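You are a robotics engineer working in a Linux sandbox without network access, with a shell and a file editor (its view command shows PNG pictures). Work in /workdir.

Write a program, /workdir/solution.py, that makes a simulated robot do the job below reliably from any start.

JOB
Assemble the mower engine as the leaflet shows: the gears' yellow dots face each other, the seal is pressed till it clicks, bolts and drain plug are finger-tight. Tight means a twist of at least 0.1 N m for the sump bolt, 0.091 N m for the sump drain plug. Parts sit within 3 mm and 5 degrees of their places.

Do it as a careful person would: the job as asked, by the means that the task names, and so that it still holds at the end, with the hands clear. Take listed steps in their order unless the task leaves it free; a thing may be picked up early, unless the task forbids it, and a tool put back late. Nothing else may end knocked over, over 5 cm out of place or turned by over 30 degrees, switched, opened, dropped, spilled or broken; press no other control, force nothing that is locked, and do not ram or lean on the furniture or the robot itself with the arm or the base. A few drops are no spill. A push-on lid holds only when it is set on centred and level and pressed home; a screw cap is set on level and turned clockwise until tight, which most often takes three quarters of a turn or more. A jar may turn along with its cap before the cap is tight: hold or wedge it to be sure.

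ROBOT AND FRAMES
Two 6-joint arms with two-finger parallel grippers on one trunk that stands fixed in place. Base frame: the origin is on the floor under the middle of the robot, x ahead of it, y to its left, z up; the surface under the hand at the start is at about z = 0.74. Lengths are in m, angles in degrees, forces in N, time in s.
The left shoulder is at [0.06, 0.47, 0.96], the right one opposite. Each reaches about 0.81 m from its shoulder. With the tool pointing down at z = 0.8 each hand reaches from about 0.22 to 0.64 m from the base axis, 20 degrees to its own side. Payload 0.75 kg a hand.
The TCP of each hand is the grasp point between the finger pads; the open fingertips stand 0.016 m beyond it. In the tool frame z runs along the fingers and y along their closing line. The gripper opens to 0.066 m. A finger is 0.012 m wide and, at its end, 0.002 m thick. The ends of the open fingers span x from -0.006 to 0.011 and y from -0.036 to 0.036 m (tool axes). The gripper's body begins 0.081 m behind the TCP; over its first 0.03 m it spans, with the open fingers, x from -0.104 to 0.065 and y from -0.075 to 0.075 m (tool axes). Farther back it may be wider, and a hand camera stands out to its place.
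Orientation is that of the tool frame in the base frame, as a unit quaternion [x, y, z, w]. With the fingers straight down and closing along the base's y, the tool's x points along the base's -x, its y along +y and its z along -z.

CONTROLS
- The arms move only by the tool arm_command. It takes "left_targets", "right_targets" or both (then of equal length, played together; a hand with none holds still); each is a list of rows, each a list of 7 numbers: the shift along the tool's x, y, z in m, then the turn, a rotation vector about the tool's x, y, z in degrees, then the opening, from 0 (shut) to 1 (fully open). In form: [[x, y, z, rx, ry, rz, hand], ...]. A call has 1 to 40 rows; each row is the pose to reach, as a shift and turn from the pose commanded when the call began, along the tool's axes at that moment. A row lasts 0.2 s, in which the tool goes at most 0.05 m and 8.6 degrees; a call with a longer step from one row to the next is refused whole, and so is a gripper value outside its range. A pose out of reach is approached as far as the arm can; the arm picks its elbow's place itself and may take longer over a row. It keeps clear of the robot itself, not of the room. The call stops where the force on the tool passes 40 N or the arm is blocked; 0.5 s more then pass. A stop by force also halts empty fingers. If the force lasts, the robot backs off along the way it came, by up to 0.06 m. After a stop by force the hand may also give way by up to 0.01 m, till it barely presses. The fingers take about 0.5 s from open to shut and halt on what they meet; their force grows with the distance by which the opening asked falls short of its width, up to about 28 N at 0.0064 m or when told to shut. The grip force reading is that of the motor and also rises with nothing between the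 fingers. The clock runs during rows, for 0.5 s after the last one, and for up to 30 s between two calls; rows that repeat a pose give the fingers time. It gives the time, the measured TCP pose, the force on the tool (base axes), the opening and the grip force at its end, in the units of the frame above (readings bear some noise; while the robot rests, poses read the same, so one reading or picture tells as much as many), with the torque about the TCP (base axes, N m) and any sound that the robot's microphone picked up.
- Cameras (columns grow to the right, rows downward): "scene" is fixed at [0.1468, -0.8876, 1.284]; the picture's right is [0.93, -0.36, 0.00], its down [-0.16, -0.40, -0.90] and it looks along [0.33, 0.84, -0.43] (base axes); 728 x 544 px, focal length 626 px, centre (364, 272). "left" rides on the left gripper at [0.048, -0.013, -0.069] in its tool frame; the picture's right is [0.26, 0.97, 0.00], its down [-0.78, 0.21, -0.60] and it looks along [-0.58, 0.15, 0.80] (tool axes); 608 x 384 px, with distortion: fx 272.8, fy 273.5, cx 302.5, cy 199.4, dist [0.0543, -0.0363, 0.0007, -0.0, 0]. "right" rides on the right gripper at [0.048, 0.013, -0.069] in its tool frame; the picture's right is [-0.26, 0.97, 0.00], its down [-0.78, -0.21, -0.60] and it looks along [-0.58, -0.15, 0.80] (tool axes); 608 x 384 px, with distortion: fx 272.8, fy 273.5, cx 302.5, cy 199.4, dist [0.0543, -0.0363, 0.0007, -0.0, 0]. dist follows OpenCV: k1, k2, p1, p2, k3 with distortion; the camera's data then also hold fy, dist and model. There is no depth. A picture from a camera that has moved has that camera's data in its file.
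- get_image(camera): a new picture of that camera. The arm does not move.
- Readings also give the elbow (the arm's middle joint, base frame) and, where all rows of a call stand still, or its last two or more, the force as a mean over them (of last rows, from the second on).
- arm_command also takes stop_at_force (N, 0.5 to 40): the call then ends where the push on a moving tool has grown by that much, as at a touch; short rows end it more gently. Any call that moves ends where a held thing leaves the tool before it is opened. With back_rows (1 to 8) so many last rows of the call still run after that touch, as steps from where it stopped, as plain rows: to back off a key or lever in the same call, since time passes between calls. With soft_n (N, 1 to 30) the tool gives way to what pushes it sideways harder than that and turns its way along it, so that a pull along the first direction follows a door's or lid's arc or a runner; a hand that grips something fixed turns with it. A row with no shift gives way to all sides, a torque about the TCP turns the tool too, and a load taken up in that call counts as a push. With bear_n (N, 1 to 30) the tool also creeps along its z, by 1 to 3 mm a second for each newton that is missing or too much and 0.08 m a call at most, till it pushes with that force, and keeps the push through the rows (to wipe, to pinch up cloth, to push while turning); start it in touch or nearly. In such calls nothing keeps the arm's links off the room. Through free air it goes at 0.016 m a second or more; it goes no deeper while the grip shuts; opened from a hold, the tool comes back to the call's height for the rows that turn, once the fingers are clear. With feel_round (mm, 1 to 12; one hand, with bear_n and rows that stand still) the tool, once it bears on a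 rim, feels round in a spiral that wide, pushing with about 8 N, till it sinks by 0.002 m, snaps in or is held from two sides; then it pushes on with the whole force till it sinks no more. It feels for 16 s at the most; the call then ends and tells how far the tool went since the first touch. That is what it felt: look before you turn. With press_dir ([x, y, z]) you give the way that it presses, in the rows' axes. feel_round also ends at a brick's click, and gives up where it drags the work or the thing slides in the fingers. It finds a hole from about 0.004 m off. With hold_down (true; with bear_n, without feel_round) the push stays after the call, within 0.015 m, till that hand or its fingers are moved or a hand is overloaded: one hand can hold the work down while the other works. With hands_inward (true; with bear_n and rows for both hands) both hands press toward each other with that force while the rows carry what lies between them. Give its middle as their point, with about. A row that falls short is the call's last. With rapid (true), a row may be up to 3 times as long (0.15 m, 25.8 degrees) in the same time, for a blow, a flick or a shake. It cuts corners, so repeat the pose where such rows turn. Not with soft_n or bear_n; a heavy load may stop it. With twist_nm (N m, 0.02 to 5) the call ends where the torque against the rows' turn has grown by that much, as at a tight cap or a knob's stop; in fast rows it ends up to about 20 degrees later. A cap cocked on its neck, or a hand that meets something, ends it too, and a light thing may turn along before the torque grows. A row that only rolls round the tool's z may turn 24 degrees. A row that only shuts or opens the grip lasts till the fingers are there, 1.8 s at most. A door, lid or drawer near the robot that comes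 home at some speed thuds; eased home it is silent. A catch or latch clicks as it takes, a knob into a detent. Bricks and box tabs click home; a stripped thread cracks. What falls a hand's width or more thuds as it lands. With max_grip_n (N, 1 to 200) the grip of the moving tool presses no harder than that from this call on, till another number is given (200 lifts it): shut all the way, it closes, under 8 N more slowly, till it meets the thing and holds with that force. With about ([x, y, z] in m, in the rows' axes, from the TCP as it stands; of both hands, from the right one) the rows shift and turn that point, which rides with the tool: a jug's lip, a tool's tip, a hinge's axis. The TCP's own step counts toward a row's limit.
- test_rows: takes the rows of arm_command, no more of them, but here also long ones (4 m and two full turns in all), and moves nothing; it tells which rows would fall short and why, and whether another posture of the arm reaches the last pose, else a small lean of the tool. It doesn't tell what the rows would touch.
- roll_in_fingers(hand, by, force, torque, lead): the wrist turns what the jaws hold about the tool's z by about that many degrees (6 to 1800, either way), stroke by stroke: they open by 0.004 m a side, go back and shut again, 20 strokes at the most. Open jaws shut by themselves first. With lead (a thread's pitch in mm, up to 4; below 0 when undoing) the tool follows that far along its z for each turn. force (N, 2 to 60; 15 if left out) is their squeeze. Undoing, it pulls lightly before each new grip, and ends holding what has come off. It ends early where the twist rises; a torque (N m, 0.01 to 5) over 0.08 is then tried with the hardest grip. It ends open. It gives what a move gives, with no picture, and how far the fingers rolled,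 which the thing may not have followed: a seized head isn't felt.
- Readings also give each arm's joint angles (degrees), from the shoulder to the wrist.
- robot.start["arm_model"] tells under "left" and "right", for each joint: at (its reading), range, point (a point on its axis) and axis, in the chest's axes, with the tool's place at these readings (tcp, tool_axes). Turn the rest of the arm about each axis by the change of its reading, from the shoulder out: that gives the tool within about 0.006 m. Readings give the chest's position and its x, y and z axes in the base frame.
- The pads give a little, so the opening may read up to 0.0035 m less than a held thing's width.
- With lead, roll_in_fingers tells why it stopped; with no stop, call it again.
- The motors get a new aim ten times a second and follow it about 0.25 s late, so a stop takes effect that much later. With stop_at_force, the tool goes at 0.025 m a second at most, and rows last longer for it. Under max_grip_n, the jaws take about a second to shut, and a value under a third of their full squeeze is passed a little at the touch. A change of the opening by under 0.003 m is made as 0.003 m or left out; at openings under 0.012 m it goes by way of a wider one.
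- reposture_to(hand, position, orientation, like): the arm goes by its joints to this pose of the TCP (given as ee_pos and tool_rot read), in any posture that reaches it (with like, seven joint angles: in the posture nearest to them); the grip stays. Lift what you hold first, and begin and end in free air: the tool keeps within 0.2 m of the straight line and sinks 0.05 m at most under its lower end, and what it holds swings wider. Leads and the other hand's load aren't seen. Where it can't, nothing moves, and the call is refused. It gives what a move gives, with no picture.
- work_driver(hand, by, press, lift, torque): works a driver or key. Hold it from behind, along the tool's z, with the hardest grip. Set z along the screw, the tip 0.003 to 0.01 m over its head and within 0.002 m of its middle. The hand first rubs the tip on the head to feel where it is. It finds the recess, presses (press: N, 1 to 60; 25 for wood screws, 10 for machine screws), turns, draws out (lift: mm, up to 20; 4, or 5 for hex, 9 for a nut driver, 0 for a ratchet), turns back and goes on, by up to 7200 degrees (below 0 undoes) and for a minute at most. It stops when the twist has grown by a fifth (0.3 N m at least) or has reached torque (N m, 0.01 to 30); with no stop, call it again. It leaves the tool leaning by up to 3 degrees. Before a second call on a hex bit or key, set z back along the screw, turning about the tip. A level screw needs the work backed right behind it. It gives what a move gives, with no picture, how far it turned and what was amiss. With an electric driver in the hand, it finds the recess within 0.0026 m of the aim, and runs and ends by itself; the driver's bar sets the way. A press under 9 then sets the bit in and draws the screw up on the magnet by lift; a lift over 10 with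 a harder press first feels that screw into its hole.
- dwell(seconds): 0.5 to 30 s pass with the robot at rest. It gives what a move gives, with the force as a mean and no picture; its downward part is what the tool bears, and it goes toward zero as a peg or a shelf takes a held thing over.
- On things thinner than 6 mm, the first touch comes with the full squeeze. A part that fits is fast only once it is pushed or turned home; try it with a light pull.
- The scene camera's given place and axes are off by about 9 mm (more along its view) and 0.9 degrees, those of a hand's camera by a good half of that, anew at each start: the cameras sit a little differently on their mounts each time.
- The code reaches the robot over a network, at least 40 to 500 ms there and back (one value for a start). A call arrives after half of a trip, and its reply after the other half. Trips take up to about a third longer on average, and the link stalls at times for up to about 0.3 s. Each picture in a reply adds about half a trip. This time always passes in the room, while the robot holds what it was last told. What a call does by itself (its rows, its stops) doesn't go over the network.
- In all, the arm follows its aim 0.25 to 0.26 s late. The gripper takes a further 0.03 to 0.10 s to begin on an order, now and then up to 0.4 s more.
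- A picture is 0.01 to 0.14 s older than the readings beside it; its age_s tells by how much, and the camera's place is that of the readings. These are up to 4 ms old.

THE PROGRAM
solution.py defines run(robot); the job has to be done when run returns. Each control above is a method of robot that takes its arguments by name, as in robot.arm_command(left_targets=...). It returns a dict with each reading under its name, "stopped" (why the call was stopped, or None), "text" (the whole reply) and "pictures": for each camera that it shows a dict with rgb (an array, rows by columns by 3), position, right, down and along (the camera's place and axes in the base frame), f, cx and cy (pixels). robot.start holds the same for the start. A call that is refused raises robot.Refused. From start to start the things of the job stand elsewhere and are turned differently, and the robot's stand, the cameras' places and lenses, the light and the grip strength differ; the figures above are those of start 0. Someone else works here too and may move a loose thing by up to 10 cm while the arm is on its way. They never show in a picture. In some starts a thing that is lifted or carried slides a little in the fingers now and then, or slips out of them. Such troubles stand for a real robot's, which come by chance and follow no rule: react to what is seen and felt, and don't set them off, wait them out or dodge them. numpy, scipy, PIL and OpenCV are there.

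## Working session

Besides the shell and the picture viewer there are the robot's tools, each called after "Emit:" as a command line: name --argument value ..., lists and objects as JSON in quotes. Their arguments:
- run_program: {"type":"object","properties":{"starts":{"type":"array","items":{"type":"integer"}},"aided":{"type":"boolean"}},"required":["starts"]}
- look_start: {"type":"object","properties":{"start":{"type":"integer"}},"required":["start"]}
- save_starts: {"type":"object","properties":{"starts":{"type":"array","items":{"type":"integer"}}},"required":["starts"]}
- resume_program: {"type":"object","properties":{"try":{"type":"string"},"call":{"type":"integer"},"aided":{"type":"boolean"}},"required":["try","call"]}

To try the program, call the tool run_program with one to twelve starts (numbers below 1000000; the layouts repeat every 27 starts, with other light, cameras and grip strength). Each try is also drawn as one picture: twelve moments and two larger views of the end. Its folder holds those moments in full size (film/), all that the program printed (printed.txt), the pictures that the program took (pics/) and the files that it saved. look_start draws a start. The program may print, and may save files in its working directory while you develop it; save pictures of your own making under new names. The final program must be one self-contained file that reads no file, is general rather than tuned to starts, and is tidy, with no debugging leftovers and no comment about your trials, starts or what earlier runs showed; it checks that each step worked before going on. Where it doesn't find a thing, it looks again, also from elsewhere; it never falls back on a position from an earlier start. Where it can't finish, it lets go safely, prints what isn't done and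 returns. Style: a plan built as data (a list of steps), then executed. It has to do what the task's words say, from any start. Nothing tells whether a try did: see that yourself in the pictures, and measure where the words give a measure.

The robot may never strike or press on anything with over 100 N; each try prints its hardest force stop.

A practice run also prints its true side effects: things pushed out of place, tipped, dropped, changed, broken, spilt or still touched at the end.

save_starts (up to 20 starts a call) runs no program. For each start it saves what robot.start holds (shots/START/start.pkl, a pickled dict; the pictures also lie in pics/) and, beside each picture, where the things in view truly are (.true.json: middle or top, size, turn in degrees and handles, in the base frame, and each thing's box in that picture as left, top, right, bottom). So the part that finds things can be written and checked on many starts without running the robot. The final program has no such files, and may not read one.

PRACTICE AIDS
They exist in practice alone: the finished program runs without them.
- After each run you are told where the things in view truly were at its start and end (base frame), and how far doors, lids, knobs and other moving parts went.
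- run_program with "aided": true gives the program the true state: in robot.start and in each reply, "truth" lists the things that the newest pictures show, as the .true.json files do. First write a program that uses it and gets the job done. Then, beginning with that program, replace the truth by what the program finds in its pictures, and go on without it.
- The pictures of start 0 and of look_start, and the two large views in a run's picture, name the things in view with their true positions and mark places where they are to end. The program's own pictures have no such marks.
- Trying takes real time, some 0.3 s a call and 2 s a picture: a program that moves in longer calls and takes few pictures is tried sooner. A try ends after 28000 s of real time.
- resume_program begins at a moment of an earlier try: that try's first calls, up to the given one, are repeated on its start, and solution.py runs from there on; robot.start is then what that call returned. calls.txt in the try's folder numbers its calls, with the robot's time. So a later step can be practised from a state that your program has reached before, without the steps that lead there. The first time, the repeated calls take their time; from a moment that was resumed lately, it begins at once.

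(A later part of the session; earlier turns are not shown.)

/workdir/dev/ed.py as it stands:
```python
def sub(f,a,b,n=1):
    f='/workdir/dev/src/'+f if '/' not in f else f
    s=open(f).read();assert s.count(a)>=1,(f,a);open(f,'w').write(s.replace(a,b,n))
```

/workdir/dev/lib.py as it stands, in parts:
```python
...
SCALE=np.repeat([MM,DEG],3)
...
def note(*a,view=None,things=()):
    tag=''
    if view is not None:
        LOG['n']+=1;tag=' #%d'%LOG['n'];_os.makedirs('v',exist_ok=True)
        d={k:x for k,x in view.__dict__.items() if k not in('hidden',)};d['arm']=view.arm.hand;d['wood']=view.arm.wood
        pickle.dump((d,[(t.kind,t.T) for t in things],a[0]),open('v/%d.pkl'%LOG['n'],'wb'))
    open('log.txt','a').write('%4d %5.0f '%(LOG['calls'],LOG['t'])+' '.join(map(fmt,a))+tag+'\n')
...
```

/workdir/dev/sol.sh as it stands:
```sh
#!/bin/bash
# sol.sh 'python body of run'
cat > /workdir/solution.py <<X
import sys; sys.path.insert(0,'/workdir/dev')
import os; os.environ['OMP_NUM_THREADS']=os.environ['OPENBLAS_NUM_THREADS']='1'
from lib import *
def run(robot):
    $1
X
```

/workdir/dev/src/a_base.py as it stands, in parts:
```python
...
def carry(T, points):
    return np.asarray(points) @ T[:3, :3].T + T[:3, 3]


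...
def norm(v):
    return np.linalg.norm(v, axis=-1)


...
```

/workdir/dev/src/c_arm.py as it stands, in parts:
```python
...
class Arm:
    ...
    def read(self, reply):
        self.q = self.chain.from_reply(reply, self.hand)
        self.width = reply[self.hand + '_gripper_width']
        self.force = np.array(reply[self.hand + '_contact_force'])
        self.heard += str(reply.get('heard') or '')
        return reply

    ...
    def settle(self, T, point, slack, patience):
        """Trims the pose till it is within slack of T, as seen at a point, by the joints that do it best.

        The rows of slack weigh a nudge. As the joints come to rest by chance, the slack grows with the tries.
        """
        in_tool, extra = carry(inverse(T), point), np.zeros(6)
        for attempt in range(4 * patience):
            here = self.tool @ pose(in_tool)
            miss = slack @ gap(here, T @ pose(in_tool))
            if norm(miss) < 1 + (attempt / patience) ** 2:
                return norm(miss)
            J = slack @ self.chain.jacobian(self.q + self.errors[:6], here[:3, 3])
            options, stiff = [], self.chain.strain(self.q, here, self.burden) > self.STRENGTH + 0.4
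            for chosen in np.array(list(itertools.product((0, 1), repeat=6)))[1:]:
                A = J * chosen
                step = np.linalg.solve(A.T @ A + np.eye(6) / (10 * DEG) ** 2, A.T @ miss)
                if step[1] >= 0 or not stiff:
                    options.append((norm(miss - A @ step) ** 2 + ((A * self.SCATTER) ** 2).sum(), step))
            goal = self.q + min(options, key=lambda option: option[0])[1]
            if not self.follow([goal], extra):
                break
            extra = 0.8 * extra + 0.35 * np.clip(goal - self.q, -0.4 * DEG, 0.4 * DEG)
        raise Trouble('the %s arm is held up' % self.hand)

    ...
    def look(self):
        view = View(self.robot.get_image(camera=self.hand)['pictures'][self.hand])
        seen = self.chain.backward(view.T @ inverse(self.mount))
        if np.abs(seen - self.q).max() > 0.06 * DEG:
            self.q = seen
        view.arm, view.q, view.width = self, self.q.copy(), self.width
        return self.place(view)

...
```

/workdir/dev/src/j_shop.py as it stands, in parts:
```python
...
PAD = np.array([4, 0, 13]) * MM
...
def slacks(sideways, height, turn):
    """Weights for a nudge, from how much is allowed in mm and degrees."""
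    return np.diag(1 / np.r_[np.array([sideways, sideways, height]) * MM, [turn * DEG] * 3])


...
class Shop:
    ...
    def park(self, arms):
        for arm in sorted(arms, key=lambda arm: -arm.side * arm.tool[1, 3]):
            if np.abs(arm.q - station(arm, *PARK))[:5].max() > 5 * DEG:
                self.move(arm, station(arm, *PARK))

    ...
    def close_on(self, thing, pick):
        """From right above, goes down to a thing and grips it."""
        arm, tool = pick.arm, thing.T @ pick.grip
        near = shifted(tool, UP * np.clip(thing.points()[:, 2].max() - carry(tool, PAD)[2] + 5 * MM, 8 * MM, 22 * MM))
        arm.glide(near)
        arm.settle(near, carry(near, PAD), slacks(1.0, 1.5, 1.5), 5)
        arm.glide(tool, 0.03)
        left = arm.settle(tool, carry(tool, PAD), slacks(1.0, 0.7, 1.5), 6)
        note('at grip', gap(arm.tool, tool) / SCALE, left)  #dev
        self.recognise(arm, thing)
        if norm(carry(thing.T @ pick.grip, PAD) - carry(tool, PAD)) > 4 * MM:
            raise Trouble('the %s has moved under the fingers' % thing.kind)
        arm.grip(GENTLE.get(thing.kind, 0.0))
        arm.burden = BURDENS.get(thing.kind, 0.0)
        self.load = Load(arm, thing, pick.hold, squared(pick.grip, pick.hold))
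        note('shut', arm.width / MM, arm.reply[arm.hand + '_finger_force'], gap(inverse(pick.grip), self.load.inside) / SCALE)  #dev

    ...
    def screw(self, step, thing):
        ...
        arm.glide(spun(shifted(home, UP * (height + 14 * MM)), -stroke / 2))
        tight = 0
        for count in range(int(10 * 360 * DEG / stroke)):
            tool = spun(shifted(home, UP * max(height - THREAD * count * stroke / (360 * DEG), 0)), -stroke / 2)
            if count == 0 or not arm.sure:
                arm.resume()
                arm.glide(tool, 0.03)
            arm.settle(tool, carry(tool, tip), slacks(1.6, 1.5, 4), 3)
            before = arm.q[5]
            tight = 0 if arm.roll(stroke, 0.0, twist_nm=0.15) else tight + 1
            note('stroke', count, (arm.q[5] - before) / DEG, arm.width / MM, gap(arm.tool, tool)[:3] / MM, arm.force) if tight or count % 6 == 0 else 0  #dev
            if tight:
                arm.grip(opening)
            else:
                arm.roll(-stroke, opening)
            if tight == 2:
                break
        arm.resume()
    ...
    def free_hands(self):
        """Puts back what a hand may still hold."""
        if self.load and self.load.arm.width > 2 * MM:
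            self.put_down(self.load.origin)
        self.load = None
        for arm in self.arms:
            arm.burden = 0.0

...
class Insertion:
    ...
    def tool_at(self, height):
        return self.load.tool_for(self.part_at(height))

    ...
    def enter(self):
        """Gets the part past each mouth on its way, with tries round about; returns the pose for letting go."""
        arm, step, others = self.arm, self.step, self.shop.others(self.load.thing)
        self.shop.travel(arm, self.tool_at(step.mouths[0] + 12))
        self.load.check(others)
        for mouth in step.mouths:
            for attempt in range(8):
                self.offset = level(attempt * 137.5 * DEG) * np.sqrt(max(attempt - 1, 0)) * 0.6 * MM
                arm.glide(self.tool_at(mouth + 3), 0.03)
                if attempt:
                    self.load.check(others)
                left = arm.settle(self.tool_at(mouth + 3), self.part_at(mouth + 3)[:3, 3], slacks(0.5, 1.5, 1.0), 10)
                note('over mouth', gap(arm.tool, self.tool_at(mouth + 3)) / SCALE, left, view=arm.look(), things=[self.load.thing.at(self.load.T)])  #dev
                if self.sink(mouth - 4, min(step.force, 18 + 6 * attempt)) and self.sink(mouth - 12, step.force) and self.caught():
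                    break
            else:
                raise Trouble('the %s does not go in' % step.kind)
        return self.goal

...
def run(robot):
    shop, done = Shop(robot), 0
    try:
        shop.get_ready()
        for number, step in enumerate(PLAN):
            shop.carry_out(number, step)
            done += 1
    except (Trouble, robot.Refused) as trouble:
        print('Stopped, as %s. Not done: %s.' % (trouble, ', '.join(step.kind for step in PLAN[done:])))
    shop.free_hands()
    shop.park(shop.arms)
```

View /workdir/v/a.png

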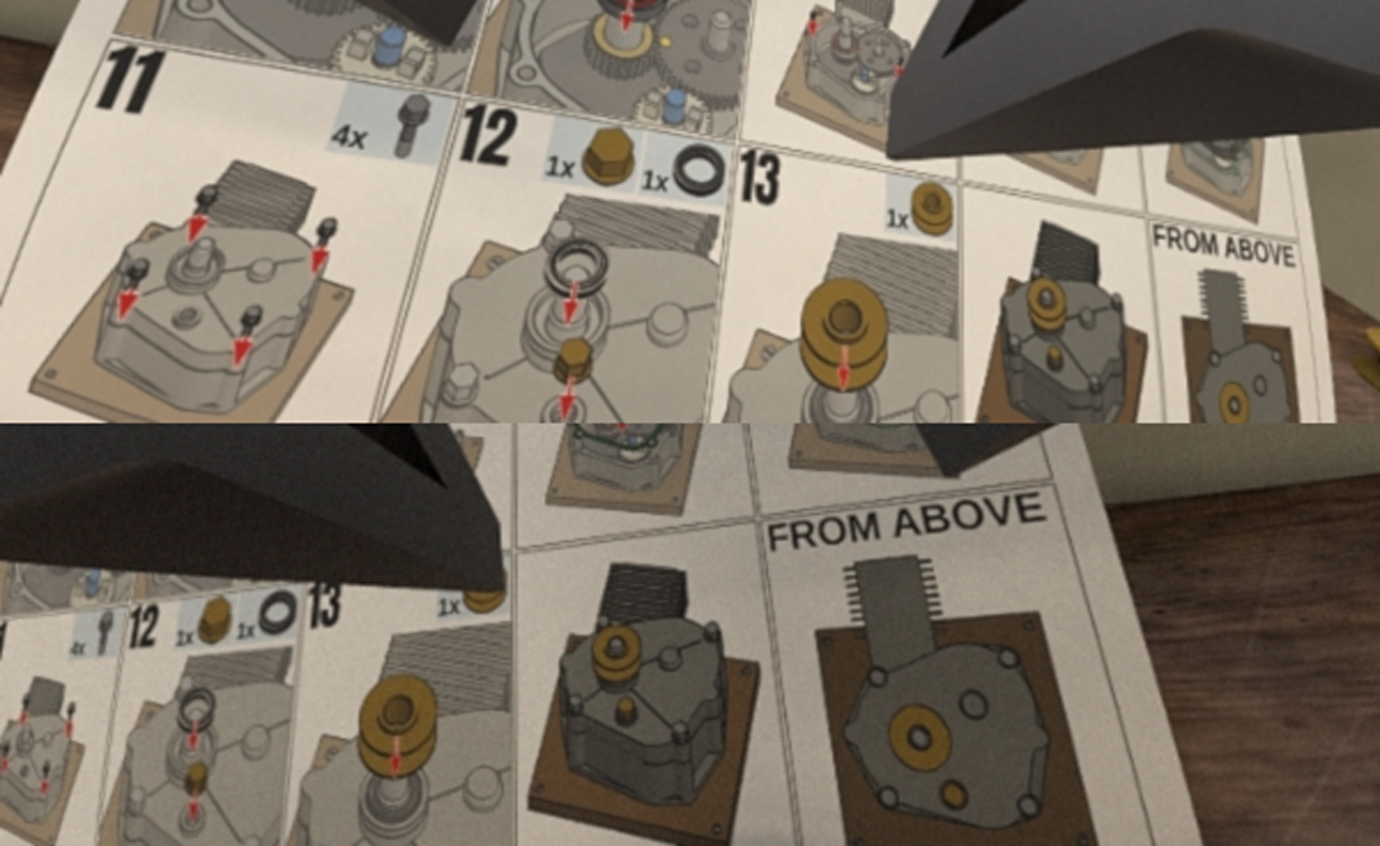

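```bash
cd /workdir/dev
cat src/g_find.py src/f_fit.py; cat t_find.py t_grip.py; cat src/d_survey.py
```

```text
# ---------------------------------------------------------------------------- finding things

# Chromas against that of the bench, and how widely each strays.
GREY, BLUE, GREEN = (-0.24, -0.25, 0.13), (-0.85, -0.72, 0.4), (-0.7, 0.12, 0.3)
YELLOW, RED, WOODEN = (-0.05, 0.52, 0.2), (0.3, -0.2, 0.3), (-0.03, 0.08, 0.2)

# How a kind looks: its colour, how many times it repeats in a turn (0: round), the leans (degrees)
# at which it comes to rest, the score of its edges when it fits, and the radius (mm) of its dot.
Looks = namedtuple('Looks', 'colour repeats leans score dot', defaults=(0,))
LOOKS = {
    'crankcase': Looks(GREY, 1, (0,), 0.78), 'leaflet': Looks(GREY, 1, (0,), 0.7), 'cover': Looks(GREY, 1, (0,), 0.78),
    'gasket': Looks(GREEN, 1, (0,), 0.83), 'camshaft': Looks(GREY, 1, (0, 49.5, 126), 0.55, 34),
    'pulley': Looks(YELLOW, 0, (0,), 0.79), 'bearing': Looks(RED, 0, (0,), 0.85), 'washer': Looks(YELLOW, 0, (0,), 0.88),
    'sleeve': Looks(BLUE, 0, (0, 90), 0.8), 'timing gear': Looks(GREY, 1, (0,), 0.55, 16.6), 'seal': Looks(GREY, 0, (0,), 0.86),
    'governor gear': Looks(GREY, 2, (0,), 0.45), 'plug': Looks(YELLOW, 6, (0, 104, 55), 0.58),
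    'rack': Looks(WOODEN, 1, (0,), 0.85), 'gasket stand': Looks(WOODEN, 2, (0,), 0.75), 'washer stand': Looks(WOODEN, 2, (0,), 0.65),
    'bolt': Looks(GREY, 6, (82,), 0.58), 'dowel': Looks(GREY, 0, (0, 90), 0.65),
}
FIXTURES = ('crankcase', 'leaflet', 'rack', 'gasket stand', 'washer stand')
EVERYTHING = [*LOOKS, 'bolt', 'bolt', 'bolt', 'dowel']


def likeness(tint, colour):
    return np.exp(-((tint[..., 0] - colour[0]) ** 2 + (tint[..., 1] - colour[1]) ** 2) / (2 * colour[2] ** 2))


def set_on_bench(thing):
    """The thing, turned as it is, resting on the bench with its middle over the origin."""
    return thing.at(shifted(thing.T, [*-thing.middle[:2], BENCH - thing.points(3000)[:, 2].min()]))


class Plan:
    """The bench from above, layer by layer: the level edges and the colours that the pictures agree on."""

    def __init__(self, views, corner, size):
        self.views, self.corner, self.shape = views, np.array(corner), np.round(np.divide(size, 2 * MM)).astype(int) * 2
        self.layers, self.open = {}, np.ones(self.shape, np.float32)

    def cells(self, points):
        return np.round((points[..., :2] - self.corner) / MM).astype(np.int32)

    def bench(self):
        """The corners of the bench's top."""
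        wood = (cv2.blur(self.layer(0)[..., 2], (9, 9)) > -0.07) & np.any(self.layer(0) != 0, -1)
        _, patches, sizes, _ = cv2.connectedComponentsWithStats(cv2.morphologyEx(np.uint8(wood), cv2.MORPH_OPEN, np.ones((31, 31))))
        areas = np.r_[0, sizes[1:, cv2.CC_STAT_AREA]]
        cells = np.argwhere((areas > areas.max() / 5)[patches])
        return self.corner + cv2.boxPoints(cv2.minAreaRect(cells.astype(np.float32))) * MM

    def restrict(self, outline, inside):
        """From now on looks only well inside a convex outline, or well outside it."""
        mask = cv2.fillConvexPoly(np.zeros(self.shape, np.uint8), cv2.convexHull(self.cells(outline)[:, ::-1].copy()), 1)
        self.open *= mask if inside else 1 - cv2.dilate(mask, np.ones((7, 7)))

    def layer(self, height, cell=1):
        """Edges as vectors of twice their angle, and tints, at this many millimetres."""
        if (height, cell) not in self.layers:
            self.layers[height, cell] = self.gather(height) if cell == 1 else \
                cv2.GaussianBlur(self.layer(height), (0, 0), 1.2)[::cell, ::cell] * np.float32([2, 2, 1, 1])
        return self.layers[height, cell]

    def gather(self, height):
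        total = np.zeros((*self.shape, 5), np.float32)
        for view in self.views:
            over = view.eye[2] - BENCH - height * MM
            first, last = (np.clip((view.eye[:2] + k * over - self.corner) / MM, 0, self.shape).astype(int) for k in (-1.3, 1.3))
            if (last - first).min() < 8:
                continue
            corner = self.corner + first * MM
            top, valid = view.plan_view(corner, last - first, MM, BENCH + height * MM)
            smooth = cv2.GaussianBlur(np.sqrt(top + np.float32(6)) @ Sighting.BLEND.T, (0, 0), 0.7)
            dx, dy = (cv2.Sobel(smooth, cv2.CV_32F, k, 1 - k, scale=1 / 8) for k in (0, 1))
            xx, xy, yy = (np.einsum('ijk,ijk->ij', a, b) for a, b in ((dx, dx), (dx, dy), (dy, dy)))
            x, y = (((corner[k] - view.eye[k] + np.arange((last - first)[k]) * MM) / over) ** 2 for k in (0, 1))
            weight = (valid / (1 + x[:, None] + y) ** 3 / over ** 2).astype(np.float32)
            share = weight / (xx + yy + 0.1)
            total[first[0]:last[0], first[1]:last[1]] += np.dstack(
                [(yy - xx) * share, -2 * xy * share, view.tint(top)[..., :2] * weight[..., None], weight])
        return total[..., :4] / (total[..., 4:] + 0.1)

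    def match(self, thing, cell):
        """How well a thing's edges and colour fit with it over each cell instead of over the origin."""
        half = int(thing.radius / MM / cell) + 8

        def stamp(points, values):
            kernel = np.zeros((2 * half + 1,) * 2, np.float32)
            np.add.at(kernel, tuple(np.round(points[:, :2] / MM / cell).astype(int).T + half), values)
            return kernel

        def layer_of(points):
            return int(np.median(points[:, 2] - BENCH) / MM / 4 + 0.5) * 4

        points, along = thing.shape.outline(carry(inverse(thing.T), thing.middle + UP))
        points, along = carry(thing.T, points), along @ thing.T[:3, :3].T
        height = layer_of(points)
        near = np.abs(points[:, 2] - BENCH - height * MM) < 6 * MM
        layer, angle = self.layer(height, cell), 2 * bearing(along[near].T)
        body = thing.points(20000)
        inside = (stamp(body[np.abs(body[:, 2] - BENCH - height * MM) < 10 * MM], 1) > 0).astype(np.float32)
        whole = (stamp(body, 1) > 0).astype(np.float32)
        around = cv2.dilate(whole, np.ones((3, 3)), iterations=5) - cv2.dilate(whole, np.ones((3, 3)))
        colour = LOOKS[thing.kind].colour
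        terms = [(likeness(layer[..., 2:], colour) * (colour is not WOODEN), inside / inside.sum() - 0.8 * around / around.sum()),
                 (layer[..., 0], stamp(points[near], np.cos(angle) / len(angle))),
                 (layer[..., 1], stamp(points[near], np.sin(angle) / len(angle)))]
        mask = self.open[::cell, ::cell]
        return mask * sum(cv2.filter2D(image * mask, -1, kernel, borderType=cv2.BORDER_CONSTANT) for image, kernel in terms)

    def guesses(self, kind, tilt, known):
        """The likeliest poses of a kind at one lean, apart from where known things are."""
        looks, size = LOOKS[kind], Thing(kind, pose()).radius
        cell = 2 if size > 30 * MM else 1
        whole = 2 * np.pi / (1 if tilt else looks.repeats) if tilt or (looks.repeats and not looks.dot and size > 20 * MM) else 1e-3
        trials = [set_on_bench(Thing(kind, pose(rotation=rot_z(turn) @ rot_y(tilt))))
                  for turn in np.arange(0, whole, np.clip(4 * MM / size, 2.5 * DEG, 15 * DEG))]
        best, which = -1.0, 0
        for i, trial in enumerate(trials):
            score = self.match(trial, cell)
            best, which = np.maximum(best, score), np.where(score > best, i, which)
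        peaks = np.argwhere((best == cv2.dilate(best, np.ones((13, 13)))) & (best > 0.1))
        for peak in peaks[np.argsort(-best[tuple(peaks.T)])]:
            trial, place = trials[which[tuple(peak)]], self.corner + peak * cell * MM
            if overlap(trial.at(shifted(trial.T, [*place, 0 if kind in FIXTURES else 14 * MM])), known) < 0.3:
                yield trial.at(shifted(trial.T, [*place, 0]))


def overlap(thing, others):
    """The share of a thing that lies in others."""
    points = thing.points(150)
    inside = np.zeros(len(points), bool)
    for other in others:
        if other is not thing and norm(other.middle - thing.middle) < other.radius + thing.radius:
            inside |= other.holds(points)
    return inside.mean()


def tints(points, sights, others):
    """The mean tint at each of these points, and which of them are seen."""
    total, count = np.zeros((len(points), 3)), np.zeros(len(points))
    for s in sights:
        seen = visible(points, s.view, others)
        total[seen] += s.view.tint(sample(s.view.rgb, s.view.project(points[seen])))
        count += seen
    return total / np.maximum(count, 1)[:, None], count > 0


def spun(T, angle):
    return T @ pose(rotation=rot_z(angle))


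def face_dot(thing, sights, others):
    """Turns a gear's pose so that its dot lies on the yellow one."""
    turns = np.arange(0, 360, 2) * DEG
    ring = np.c_[circle(LOOKS[thing.kind].dot * MM, count=180), np.full(180, thing.shape.faces[:, 2].min() + MM)]
    tint, seen = tints(carry(thing.T, ring), sights, others)
    yellow = np.clip(tint[:, 1] - np.median(tint[seen, 1]) - 0.15, 0, None) * seen if seen.any() else 0 * turns
    peak = turns[(yellow + np.roll(yellow, 1) + np.roll(yellow, -1)).argmax()]
    near = wrap(turns - peak)
    weight = yellow * (np.abs(near) < 4.5 / LOOKS[thing.kind].dot)
    return spun(thing.T, peak + (weight @ near) / (weight.sum() + 1e-9)), yellow.max() > 0.1


def rate(thing, sights, others):
    """About 1 for a thing whose edges and colour the pictures show."""
    looks = LOOKS[thing.kind]
    body = thing.shape.faces if lean(thing.T) < 0.3 else thing.shape.cloud[::len(thing.shape.cloud) // 150 | 1]
    tint, seen = tints(carry(thing.T, body) + 0.5 * MM * UP, sights, [o for o in others if o is not thing])
    colour = likeness(tint[seen], looks.colour).mean() if seen.any() else 0.0
    thing.parts = search([thing.T], sights)[1], colour  #dev
    return search([thing.T], sights)[1] / looks.score * min(1.0, 0.3 + colour / (0.7 if looks.colour is not RED else 0.5))


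def fit(thing, views, others, reach=4 * MM, rises=(0,), respin=True):
    """The thing where the pictures show it, within reach of where it is thought to be."""
    looks, fitted = LOOKS[thing.kind], thing.at(thing.T)
    others = [o for o in others if o is not thing]
    lying, grain = lean(thing.T) > 20 * DEG, max(MM, reach / 5)
    sights = sightings(fitted, views, others, reach + max(rises) + thing.radius / 5)
    if not sights:
        return fitted
    poses = [fitted.T]
    if lying or (looks.repeats and not looks.dot and thing.radius > 20 * MM):
        poses = [turned(fitted.T, rot_z(k * grain / thing.radius), thing.middle) for k in range(-3, 4)]
    if respin and looks.dot:
        poses = [spun(T, k * 0.6 / looks.dot) for T in poses for k in range(-3, 5)][::3 if lying else 2]
    fitted.T, _ = search(poses, sights, lattice(reach, grain, rises), grain)
    dotted = True
    for _ in range(2):
        if respin and looks.dot:
            fitted.T, dotted = face_dot(fitted, sights, others)
        elif respin and looks.repeats > 1 and looks.colour is not WOODEN:
            turns = np.arange(0, 360 / looks.repeats, 12) * DEG
            fitted.T, _ = search([spun(fitted.T, turn) for turn in turns], sights, lattice(MM, MM))
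        sights = sightings(fitted, views, others)
        raised = len(sights) > 1 and (lying or fitted.T[2, 3] > BENCH + MM)
        likely = freedom((2, 2, 1.5 if raised else 0.2), (2, 2, 3) if raised else (0, 0, 3 * bool(looks.repeats)))
        if lying and looks.repeats:
            likely = np.vstack([likely, np.r_[0, 0, 0, fitted.T[:3, 2] * 4 * DEG]])
        fitted.T = refine(fitted.T, sights, likely)
    fitted.score = rate(fitted, sights, others) * (1.0 if dotted else 0.7)
    return fitted


def find(plan, kind, count, known):
    """The best fitting things of a kind, best first, that do not lie in known things or in each other."""
    size = Thing(kind, pose()).radius
    fits, found = [], []
    for tilt in LOOKS[kind].leans:
        for guess in itertools.islice(plan.guesses(kind, tilt * DEG, known), count + (3 if size > 80 * MM else 7)):
            thing = fit(guess, plan.views, known)
            if kind not in FIXTURES and (thing.score < 0.93 or overlap(thing, known) > 0.1):
                fits.append(fit(guess, plan.views, known, rises=np.arange(0, 25, 2) * MM))
                fits[-1].score *= 0.95
            fits.append(thing)
            found = []
            for thing in sorted(fits, key=lambda t: -t.score):
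                if overlap(thing, known + found) < 0.3 and not any(other.surrounds(thing.middle) for other in known + found):
                    found.append(thing)
            if sum(thing.score > 0.85 for thing in found) >= count:
                return found
    return found


def stand_under(gasket):
    return Thing('gasket stand', pose([*carry(gasket.T, [3 * MM, -25 * MM, 0])[:2], BENCH], rot_z(bearing(gasket.T[:, 0]))))


def find_all(views, kinds, known, bench=None, corner=(0.2, -0.7), size=(0.72, 1.4)):
    """Things of these kinds beside the known ones, and the bench's outline."""
    plan, found = Plan(views, corner, size), []
    bench = plan.bench() if bench is None else bench
    plan.restrict(bench + unit(bench - bench.mean(0)) * 12 * MM, inside=True)
    for kind in sorted(set(kinds), key=list(LOOKS).index):
        for leaflet in (thing for thing in known + found if thing.kind == 'leaflet'):
            plan.restrict(leaflet.points(20000), inside=False)
        count = list(kinds).count(kind)
        if kind == 'gasket stand':
            fits = [fit(stand_under(thing), views, known + found) for thing in found if thing.kind == 'gasket']
        else:
            fits = find(plan, kind, count, known + found)
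        report(kind, count, fits)  #dev
        found += [thing for thing in fits[:count] if thing.score > (0.65 if kind in FIXTURES else 0.55)]
    return found, bench


# ---------------------------------------------------------------------------- fitting shapes to pictures

class Thing:
    def __init__(self, kind, T, score=0.0):
        self.kind, self.shape, self.T, self.score = kind, SHAPES[kind], T, score

    def at(self, T):
        return Thing(self.kind, T)

    def points(self, count=300):
        return carry(self.T, self.shape.cloud[::(len(self.shape.cloud) // count) | 1])

    def holds(self, points):
        return self.shape.holds(carry(inverse(self.T), points) / MM)

    def surrounds(self, point):
        """Whether a point lies in the middle of a small thing, be it in its bore."""
        half = np.maximum((self.shape.high - self.shape.low) * [0.35, 0.35, 0.5], [7 * MM, 7 * MM, 0])
        return self.radius < 70 * MM and (np.abs((point - self.middle) @ self.T[:3, :3]) < half).all()

    @property
    def middle(self):
        return carry(self.T, (self.shape.low + self.shape.high) / 2)

    @property
    def radius(self):
        return norm(self.shape.high - self.shape.low) / 2

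    def blocks(self, points, eye):
        back = inverse(self.T)
        return self.shape.blocks(carry(back, points), carry(back, eye))


def visible(points, view, others):
    seen = view.sees(view.project(points), 4) & ((points - view.eye) @ view.T[:3, 2] > 0.02)
    if seen.any():
        middle = points[seen].mean(0)
        way, spread = middle - view.eye, norm(points[seen] - middle).max()
        for other in others:
            nearest = view.eye + way * np.clip((other.middle - view.eye) @ way / (way @ way), 0, 1)
            if seen.any() and norm(nearest - other.middle) < other.radius + spread:
                seen[seen] = ~other.blocks(points[seen] + 1.2 * MM * unit(view.eye - points[seen]), view.eye)
    return seen


class Sighting:
    """The edges of a thing that one picture should show, and the picture's contrast around them."""

    BLEND = np.array([[0.33, 0.4, 0.27], [0.8, -0.8, 0], [0.3, 0.3, -0.6]], np.float32)

    def __init__(self, thing, view, others, reach):
        points, along = thing.shape.outline(carry(inverse(thing.T), view.eye))
        seen = visible(carry(thing.T, points), view, others)
        self.view, self.points, self.along, self.count = view, points[seen], along[seen], seen.sum()
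        self.pixel = (thing.middle - view.eye) @ view.T[:3, 2] / view.focal[0]
        if self.count:
            uv, pad = view.project(carry(thing.T, self.points)), min(reach / abs(self.pixel), 150) + 8
            self.corner = np.maximum(uv.min(0) - pad, 0).astype(int)
            right, bottom = (uv.max(0) + pad).astype(int)
            self.image = np.sqrt(view.rgb[self.corner[1]:bottom, self.corner[0]:right] + np.float32(6)) @ self.BLEND.T

    def lay(self, T):
        """The edges' pixels, their normals, and how the pixels follow a nudge of the thing."""
        points = carry(T, self.points)
        uv = self.view.project(points)
        slope = np.stack([self.view.project(points + 1e-5 * e) - uv for e in np.eye(3)], -1) * 1e5
        along = unit(np.einsum('nij,nj->ni', slope, self.along @ T[:3, :3].T))
        follow = np.concatenate([slope, np.cross((points - T[:3, 3])[:, None], slope)], 2)
        return uv - self.corner, along[:, ::-1] * [1, -1], follow

    def blur(self, sigma):
        smooth = cv2.GaussianBlur(self.image, (0, 0), sigma)
        du, dv = (cv2.Sobel(smooth, cv2.CV_32F, 1 - k, k, scale=np.hypot(sigma, 1) / 8) for k in (0, 1))
        self.tensor = np.stack([(du * du).sum(2), (du * dv).sum(2), (dv * dv).sum(2)], -1)

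    def answer(self, uv, normal):
        """From 0 to 1, how well the picture shows an edge with this normal at each pixel."""
        a, b, c = np.moveaxis(sample(self.tensor, uv), -1, 0)
        across = np.maximum(a * normal[..., 0] ** 2 + 2 * b * normal[..., 0] * normal[..., 1] + c * normal[..., 1] ** 2, 0)
        return across / (across + 4 * np.maximum(a + c - across, 0) + 0.04)

    def nearest_edges(self, uv, normal, reach):
        """How far along its normal each edge lies from one in the picture, and how clear that one is."""
        steps = np.arange(-reach - 1.5, reach + 1.6, 0.5)
        line = uv[:, None] + normal[:, None] * steps[:, None]
        profile = sum(sample(self.image, line + normal[:, None, ::-1] * [k, -k]) for k in (-0.8, 0, 0.8)) / 3
        strength, steps = norm(profile[:, 3:] - profile[:, :-3]), steps[:-3] + 0.75
        left, here, right = strength[:, :-2], strength[:, 1:-1], strength[:, 2:]
        clear = here ** 2 / (here ** 2 + 0.25) * (here >= left) * (here >= right)
        best = np.arange(len(uv)), (clear * np.sqrt(here) * np.exp(-(steps[1:-1] / reach) ** 2 * 1.5)).argmax(1)
        between = (right - left)[best] / np.maximum((2 * here - left - right)[best], 1e-6) / 4
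        return steps[1:-1][best[1]] + np.clip(between, -0.25, 0.25), clear[best]


def sightings(thing, views, others=(), reach=4 * MM, most=6):
    """The pictures that show a thing best."""
    def merit(view):
        return unit(view.eye - thing.middle)[2] - 4 * norm(view.eye - thing.middle)

    found, others = [], [o for o in others if o is not thing]
    for view in sorted(views, key=merit, reverse=True):
        if len(found) < most and visible(thing.points(24), view, ()).any():
            sighting = Sighting(thing, view, others, reach)
            found += [sighting] if sighting.count > 7 else []
    return found


def search(poses, sights, steps=np.zeros((1, 6)), grain=0.0):
    """Of these poses with each of these nudges, the one whose edges fall best on those in the pictures, and its score."""
    total, count = np.zeros((len(poses), len(steps))), 1e-9
    for s in sights:
        s.blur(max(0.6, 0.6 * grain / s.pixel))
        for scores, T in zip(total, poses):
            uv, normal, follow = (a[::1 + s.count // 150] for a in s.lay(T))
            scores += s.answer(uv + (follow @ steps.T).transpose(2, 0, 1), normal).mean(1) * min(s.count, 60)
        count += min(s.count, 60)
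    i, j = np.unravel_index(total.argmax(), total.shape)
    return nudged(poses[i], steps[j]), total[i, j] / count


def refine(T, sights, freedom, reaches=(3, 2, 1.5, 1.5)):
    """Draws a pose onto the pictures' edges. The rows of freedom are the nudges that are likely."""
    start, amount = T, np.zeros(len(freedom))
    for reach in reaches:
        rows, misses, weights = [np.zeros((0, len(freedom)))], [[]], [[]]
        for s in sights:
            uv, normal, follow = s.lay(T)
            miss, clear = s.nearest_edges(uv, normal, reach)
            rows.append(np.einsum('ni,nij->nj', normal, follow) @ freedom.T)
            misses.append(miss)
            weights.append(clear * min(1.0, (60 / s.count) ** 0.5))
        J, miss, clear = np.vstack(rows), np.concatenate(misses), np.concatenate(weights)
        step = np.zeros(len(freedom))
        for _ in range(4):
            w = 2 * clear / (1 + ((miss - J @ step) / (0.35 * reach)) ** 2) ** 1.5
            step = np.linalg.solve((J.T * w) @ J + np.eye(len(step)), (J.T * w) @ miss - amount)
        amount += step
        T = nudged(start, amount @ freedom)
    return T


def freedom(shift=(0, 0, 0), turn=(0, 0, 0), axes=np.eye(3), lever=(0, 0, 0)):
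    """Likely shifts (mm) and turns (degrees) along and about these axes, which meet a lever short of the origin."""
    rows = np.kron(np.eye(2), axes.T) * np.r_[np.multiply(shift, MM), np.multiply(turn, DEG)][:, None]
    rows[:, :3] += np.cross(rows[:, 3:], lever)
    return rows[rows.any(1)]


def lattice(reach, grain, rises=(0,)):
    """Level shifts within reach, at each of these rises."""
    steps = np.arange(-round(reach / grain), round(reach / grain) + 1) * grain
    return np.array([(x, y, z, 0, 0, 0) for x in steps for y in steps for z in rises if np.hypot(x, y) <= reach * 1.1])


class Fingertips:
    """The edges of the open fingers that stand out in their own camera's pictures."""

    def __init__(self, view):
        ends = np.array([corners[[[0, 1], [2, 5], [3, 7]]] for corners in finger_corners(view.width)]).reshape(-1, 2, 3)
        along = np.repeat(ends[:, 1] - ends[:, 0], 20, 0)
        self.edges = np.repeat(ends[:, 0], 20, 0) + along * np.tile(np.linspace(0.05, 0.8, 20), 6)[:, None], unit(along)
        self.T, self.middle, self.shape = view.tool, view.tool[:3, 3], self

    def outline(self, eye):
        return self.edges


def find_fingertips(arm, views):
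    """Places the fingers in front of their camera; they are what stays sharp in the mean of its pictures."""
    own = [v for v in views if v.arm is arm]
    mean = copy.copy(own[-1])
    mean.rgb, mean.hidden = sum(v.rgb.astype(np.float32) for v in own) / len(own), None
    sights = [Sighting(Fingertips(mean), mean, (), 6 * MM)]
    T, _ = search([mean.tool], sights, lattice(3.5 * MM, 0.5 * MM, np.arange(-3, 3.1, 0.5) * MM), 0.5 * MM)
    T = refine(T, sights, freedom((2, 2, 2), (0, 0, 0.1), T[:3, :3]))
    arm.tips = arm.tips @ inverse(mean.tool) @ T
    for v in own:
        arm.place(v)
import lib
from lib import *
from cal_runs import mosaic
def report(kind,count,F):
    out=[];bad=len(F)<count
    for i,f in enumerate(F[:count+1]):
        own=[e for e in TR if NAMES[e['name']]==kind]
        d=min([norm(e['centre']-f.middle) for e in own] or [0]) if len(own)==count else 0;z=(f.points(3000)[:,2].min()-BENCH)/MM
        out.append('%s%.2f(%.2f %.2f) z%.0f l%.0f %s'%('' if i<count else '| ',f.score,*getattr(f,'parts',(0,0)),z,lean(f.T)/DEG,'' if d<.014 else '?(%.2f,%.2f)'%tuple(f.middle[:2])))
        bad|=(i<count and (f.score<.85 or d>.014 or (abs(z)>1.5 and kind!='gasket'))) or (i==count and f.score>.6)
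    if bad: print('%-13s'%kind,'  '.join(out))
lib.report=report
for n in map(int,sys.argv[1:]):
  A,V,D=load_views(f'/workdir/data/s{n}.pkl');TR=all_truth(n);t=time.time();print('== start',n)
  K,bench=find_all(V,EVERYTHING,[]);print('  t%.0f'%(time.time()-t),len(K),'bench %.3f x %.3f'%tuple(sorted(norm(bench-np.roll(bench,1,0))[:2])))
  pickle.dump(([(k.kind,k.T,k.score) for k in K],bench),open(f'/workdir/data/k{n}.pkl','wb'))
  im=np.ascontiguousarray(mosaic(V));px=lambda p:(int(1399-(p[1]+.7)/MM),int(699-(p[0]-.2)/MM))
  cv2.polylines(im,[np.array([px(p) for p in bench])],True,(0,255,255))
  for k in K:
    for p in carry(k.T,k.shape.outline(carry(inverse(k.T),k.middle+UP))[0]): cv2.circle(im,px(p),0,(255,0,255))
    cv2.putText(im,k.kind[:6],px(k.middle+[.012,-.008,0]),0,.45,(0,255,255))
  cv2.imwrite(f'/workdir/v/f{n}.png',im[...,::-1])
from lib import *
for n in map(int,sys.argv[1:]):
    S=load_shop(n);t=time.time();todo=list(S.things);out=[]
    for st in PLAN:
        c=[k for k in todo if k.kind==st.kind]
        if not c: continue
        _,th,RT=cheapest([(RT.best_pick(DETOUR).cost,th,RT) for th in c for RT in [Routes(S,st,th)]]);todo.remove(th);o=st.kind[:4]+' '
        for k in range(3):
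            det=DETOUR*(1+3*k);P=RT.best_pick(det)
            if not np.isfinite(P.cost): o+='FAIL(%.2f,%.2f)'%tuple(th.middle[:2]);break
            o+='%s%.0f%s/%.0f'%(P.arm.hand[0],np.arccos(-(th.T@P.grip)[2,2])/DEG,'(%d,%d)'%(P.hold.floor,P.hold.askew) if P.hold.cost else '',P.cost)
            g=squared(P.grip,P.hold);c0=RT.seating(P.arm,g,P.hold)[0]
            if c0<RT.least+det: break
            c1,T=RT.stopover(P.arm,g,P.hold)
            if c0<c1+det: o+='!';break
            if not np.isfinite(c1): o+='NOSPOT';break
            th.T=T;o+='>'
        out.append(o+' '*int(P.cost>7));th.T=S.place_of(st,st.seat)
    print(n,' '.join(x.strip() for x in out if '>' in x or 'FAIL' in x or 'NOSP' in x or x[-1]==' '),'t%.0f'%(time.time()-t))


# ---------------------------------------------------------------------------- survey

# Where the right hand looks from (x, y, z, heading, pitch); the left one mirrors it.
SURVEY = [(0.31, -0.48, 0.97, -160, -35), (0.58, -0.60, 0.99, -170, -35), (0.56, -0.34, 1.00, -60, -15),
          (0.37, 0.00, 0.94, -80, -20), (0.32, -0.29, 0.93, -60, -35), (0.31, -0.17, 0.95, 10, -25),
          (0.57, -0.18, 0.99, 60, 20), (0.60, -0.55, 0.99, 90, -15), (0.60, -0.46, 0.99, 130, -15),
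          (0.51, -0.61, 0.98, 110, -15), (0.32, -0.59, 0.93, 30, -35), (0.31, -0.49, 0.94, 90, -35),
          (0.58, -0.30, 0.97, 180, -35), (0.57, -0.11, 0.95, 180, -35), (0.59, -0.16, 0.99, 170, -35),
          (0.50, -0.01, 0.95, 180, -35), (0.43, -0.03, 0.97, 170, -35)]
PARK = (0.33, -0.52, 1.03, 0, 0)


def station(arm, x, y, z, heading, pitch):
    return arm.chain.backward(pose([x, y * arm.side, z], tool_axes(heading * arm.side * DEG, pitch * DEG)))
```

```bash
cd /workdir/dev; export OMP_NUM_THREADS=1; (python t_find.py 0 1 2 3 4 5 6 > /tmp/f1.txt 2>&1; python t_grip.py 0 1 2 3 4 5 6 > /tmp/g1.txt 2>&1) & (python t_find.py 7 8 9 11 12 14 19 > /tmp/f2.txt 2>&1; python t_grip.py 7 8 9 11 12 14 19 > /tmp/g2.txt 2>&1); wait; cat /tmp/f1.txt /tmp/f2.txt | cut -c1-150; cat /tmp/g1.txt /tmp/g2.txt
```

```text
== start 0
camshaft      0.67(0.39 0.92) z1 l4   | 0.44(0.26 0.80) z9 l130 ?(0.47,-0.01)
  t73 22 bench 0.615 x 1.000
== start 1
camshaft      0.91(0.53 0.92) z5 l0 
dowel         1.01(0.66 0.94) z-0 l0   0.80(0.52 0.96) z0 l0   | 0.39(0.25 0.50) z-0 l92 ?(0.38,-0.40)
  t53 22 bench 0.612 x 0.997
== start 2
  t53 22 bench 0.603 x 0.999
== start 3
  t59 22 bench 0.612 x 0.997
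== start 4
  t55 22 bench 0.610 x 0.993
== start 5
plug          0.83(0.48 0.56) z0 l105   | 0.45(0.28 0.83) z20 l57 ?(0.47,-0.52)
bolt          1.04(0.60 0.86) z-1 l83   1.03(0.60 0.88) z-0 l82   0.97(0.56 0.90) z-2 l79   0.94(0.55 0.94) z-0 l81 
dowel         1.01(0.65 0.97) z0 l0   0.95(0.65 0.97) z4 l1 
  t74 22 bench 0.615 x 0.998
== start 6
  t56 22 bench 0.617 x 1.000
== start 7
  t52 22 bench 0.615 x 0.999
== start 8
  t51 22 bench 0.613 x 0.997
== start 9
  t56 22 bench 0.611 x 0.998
== start 11
washer        0.91(0.84 0.83) z11 l1 
  t58 22 bench 0.616 x 0.999
== start 12
dowel         1.01(0.66 0.97) z0 l0   0.82(0.53 0.96) z0 l0   | 0.49(0.32 0.49) z-4 l92 ?(0.57,-0.54)
  t69 22 bench 0.612 x 0.995
== start 14
camshaft      0.96(0.55 0.96) z5 l0 
governor gear 0.63(0.28 0.57) z0 l0   | 0.42(0.20 0.68) z13 l2 ?(0.59,-0.35)
  t60 22 bench 0.620 x 1.055
== start 19
washer        0.92(0.85 0.93) z12 l1   | 0.29(0.85 0.00) z-0 l0 ?(0.30,-0.03)
  t59 22 bench 0.613 x 0.995
0 cams r36/16>r20/5 dowe r0/4>l0/1 bolt l43/8 bolt r10/12>l43/6 bolt FAIL(0.59,0.01) t15
1 cams r0/5>l20/2 bear r0/3>l0/0 bolt l33/13 bolt r31(22,0)/14>r43/6 bolt l12(22,-50)/19>l44/6 bolt r51/19 plug r20/3>l0/0 pull r0/3>l0/0 t26
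2 timi l0/3>r10/0 cove l40/12! bolt r44/7 bolt r10/10>l43/6 bolt r16/14>r42/6 t15
3 cams r20/8>r20/3 dowe r0/4>l0/1 bolt r35/8 bolt r35/8 bolt r34/8 t7
4 bolt r5/10>r42/6 bolt l6(22,0)/11>l44/6 t21
5 cove l30/13>l20/3 bolt l41/7 bolt r2/9>r41/6 plug r55/10! t14
6 cams r30/9>r20/4 dowe r0/4>l0/1 bolt r44/7 bolt r2/9>l42/6 bolt r35/10 t11
7 cams r20/8! dowe r0/4>l0/1 bolt r19(22,0)/11>r43/6 bolt r34(22,0)/17>l42/6 bolt r40(19,0)/24>r43/6 t23
8 timi r0/3>l0/0 cams l40/13>l0/0 slee r0/4>l0/1 dowe r0/4>l0/1 bolt r5/9>l45/6 bolt l11(22,0)/12>l44/6 bolt l12(1,18)/15>l41/5 bolt r37(22,-35)/35>l33/6 plug r0/3>l0/0 pull r0/3>l0/0 t48
9 cams r1/7! wash r0/3>l0/0 bolt r12(22,0)/11>l44/6 bolt FAIL(0.55,0.07) seal r0/3>l0/0 pull r0/3>l0/0 t13
11 cams l30/10! gove r0/4>l10/1 slee r40/7 wash r30/13>l0/0 bolt r4/9>l34/6 bolt r32/9 plug r20/5>l0/0 t11
12 cove l30/8 t6
14 cams r10/5>l10/1 gove FAIL(0.61,0.12) bear r0/3>l0/0 dowe r0/4>l0/1 dowe r0/4>l0/1 bolt r27(22,0)/13>l42/6 plug r0/3>l0/0 seal r30/7>l0/0 pull r0/3>l0/0 t18
19 timi r10/4>l0/0 cams r40/11! wash r29/9 bear r0/3>l0/0 bolt r33/7 bolt r35/8 bolt r36/11 bolt r39/36>r42/6 pull r0/3>l0/0 t14
```

```bash
cd /workdir/dev
cat > build.py <<'E'
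"""concatenates src/*.py into /workdir/solution.py without the dev lines"""
import glob,re,py_compile
text=''.join(open(f).read() for f in sorted(glob.glob('/workdir/dev/src/*.py')))
lines=[l for l in text.split('\n') if not l.rstrip().endswith('#dev')]
open('/workdir/solution.py','w').write('\n'.join(lines))
py_compile.compile('/workdir/solution.py',cfile='/tmp/sol.pyc',doraise=True)
print(len(lines),'lines; longest',max(map(len,lines)))
E
python - <<'E'
from ed import sub
sub('j_shop.py','''        print('Stopped, as %s. Not done: %s.' % (trouble, ', '.join(step.kind for step in PLAN[done:])))
    shop.free_hands()
    shop.park(shop.arms)
''','''        print('Stopped, as %s. Not done: %s.' % (trouble, ', '.join(step.kind for step in PLAN[done:])))
    for tidy in (shop.free_hands, lambda: shop.park(shop.arms)):
        try:
            tidy()
        except (Trouble, robot.Refused) as trouble:
            print('The hands may not be clear, as %s.' % trouble)
''')
sub('j_shop.py','''        left = arm.settle(tool, carry(tool, PAD), slacks(1.0, 0.7, 1.5), 6)
        note('at grip', gap(arm.tool, tool) / SCALE, left)  #dev''','''        arm.settle(tool, carry(tool, PAD), slacks(1.0, 0.7, 1.5), 6)
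        note('at grip', gap(arm.tool, tool) / SCALE)  #dev''')
sub('j_shop.py','''                left = arm.settle(self.tool_at(mouth + 3)''','''                arm.settle(self.tool_at(mouth + 3)''')
sub('j_shop.py','''/ SCALE, left, view=arm.look()''','''/ SCALE, view=arm.look()''')
sub('j_shop.py','''            before = arm.q[5]
''','''            before = arm.q[5]  #dev
''')
sub('c_arm.py','''(attempt / patience) ** 2:
                return norm(miss)''','''(attempt / patience) ** 2:
                return''')
E
python build.py; ./sol.sh "drive(robot)"; cat ../solution.py
```

```text
2078 lines; longest 164
import sys; sys.path.insert(0,'/workdir/dev')
import os; os.environ['OMP_NUM_THREADS']=os.environ['OPENBLAS_NUM_THREADS']='1'
from lib import *
def run(robot):
    drive(robot)
```

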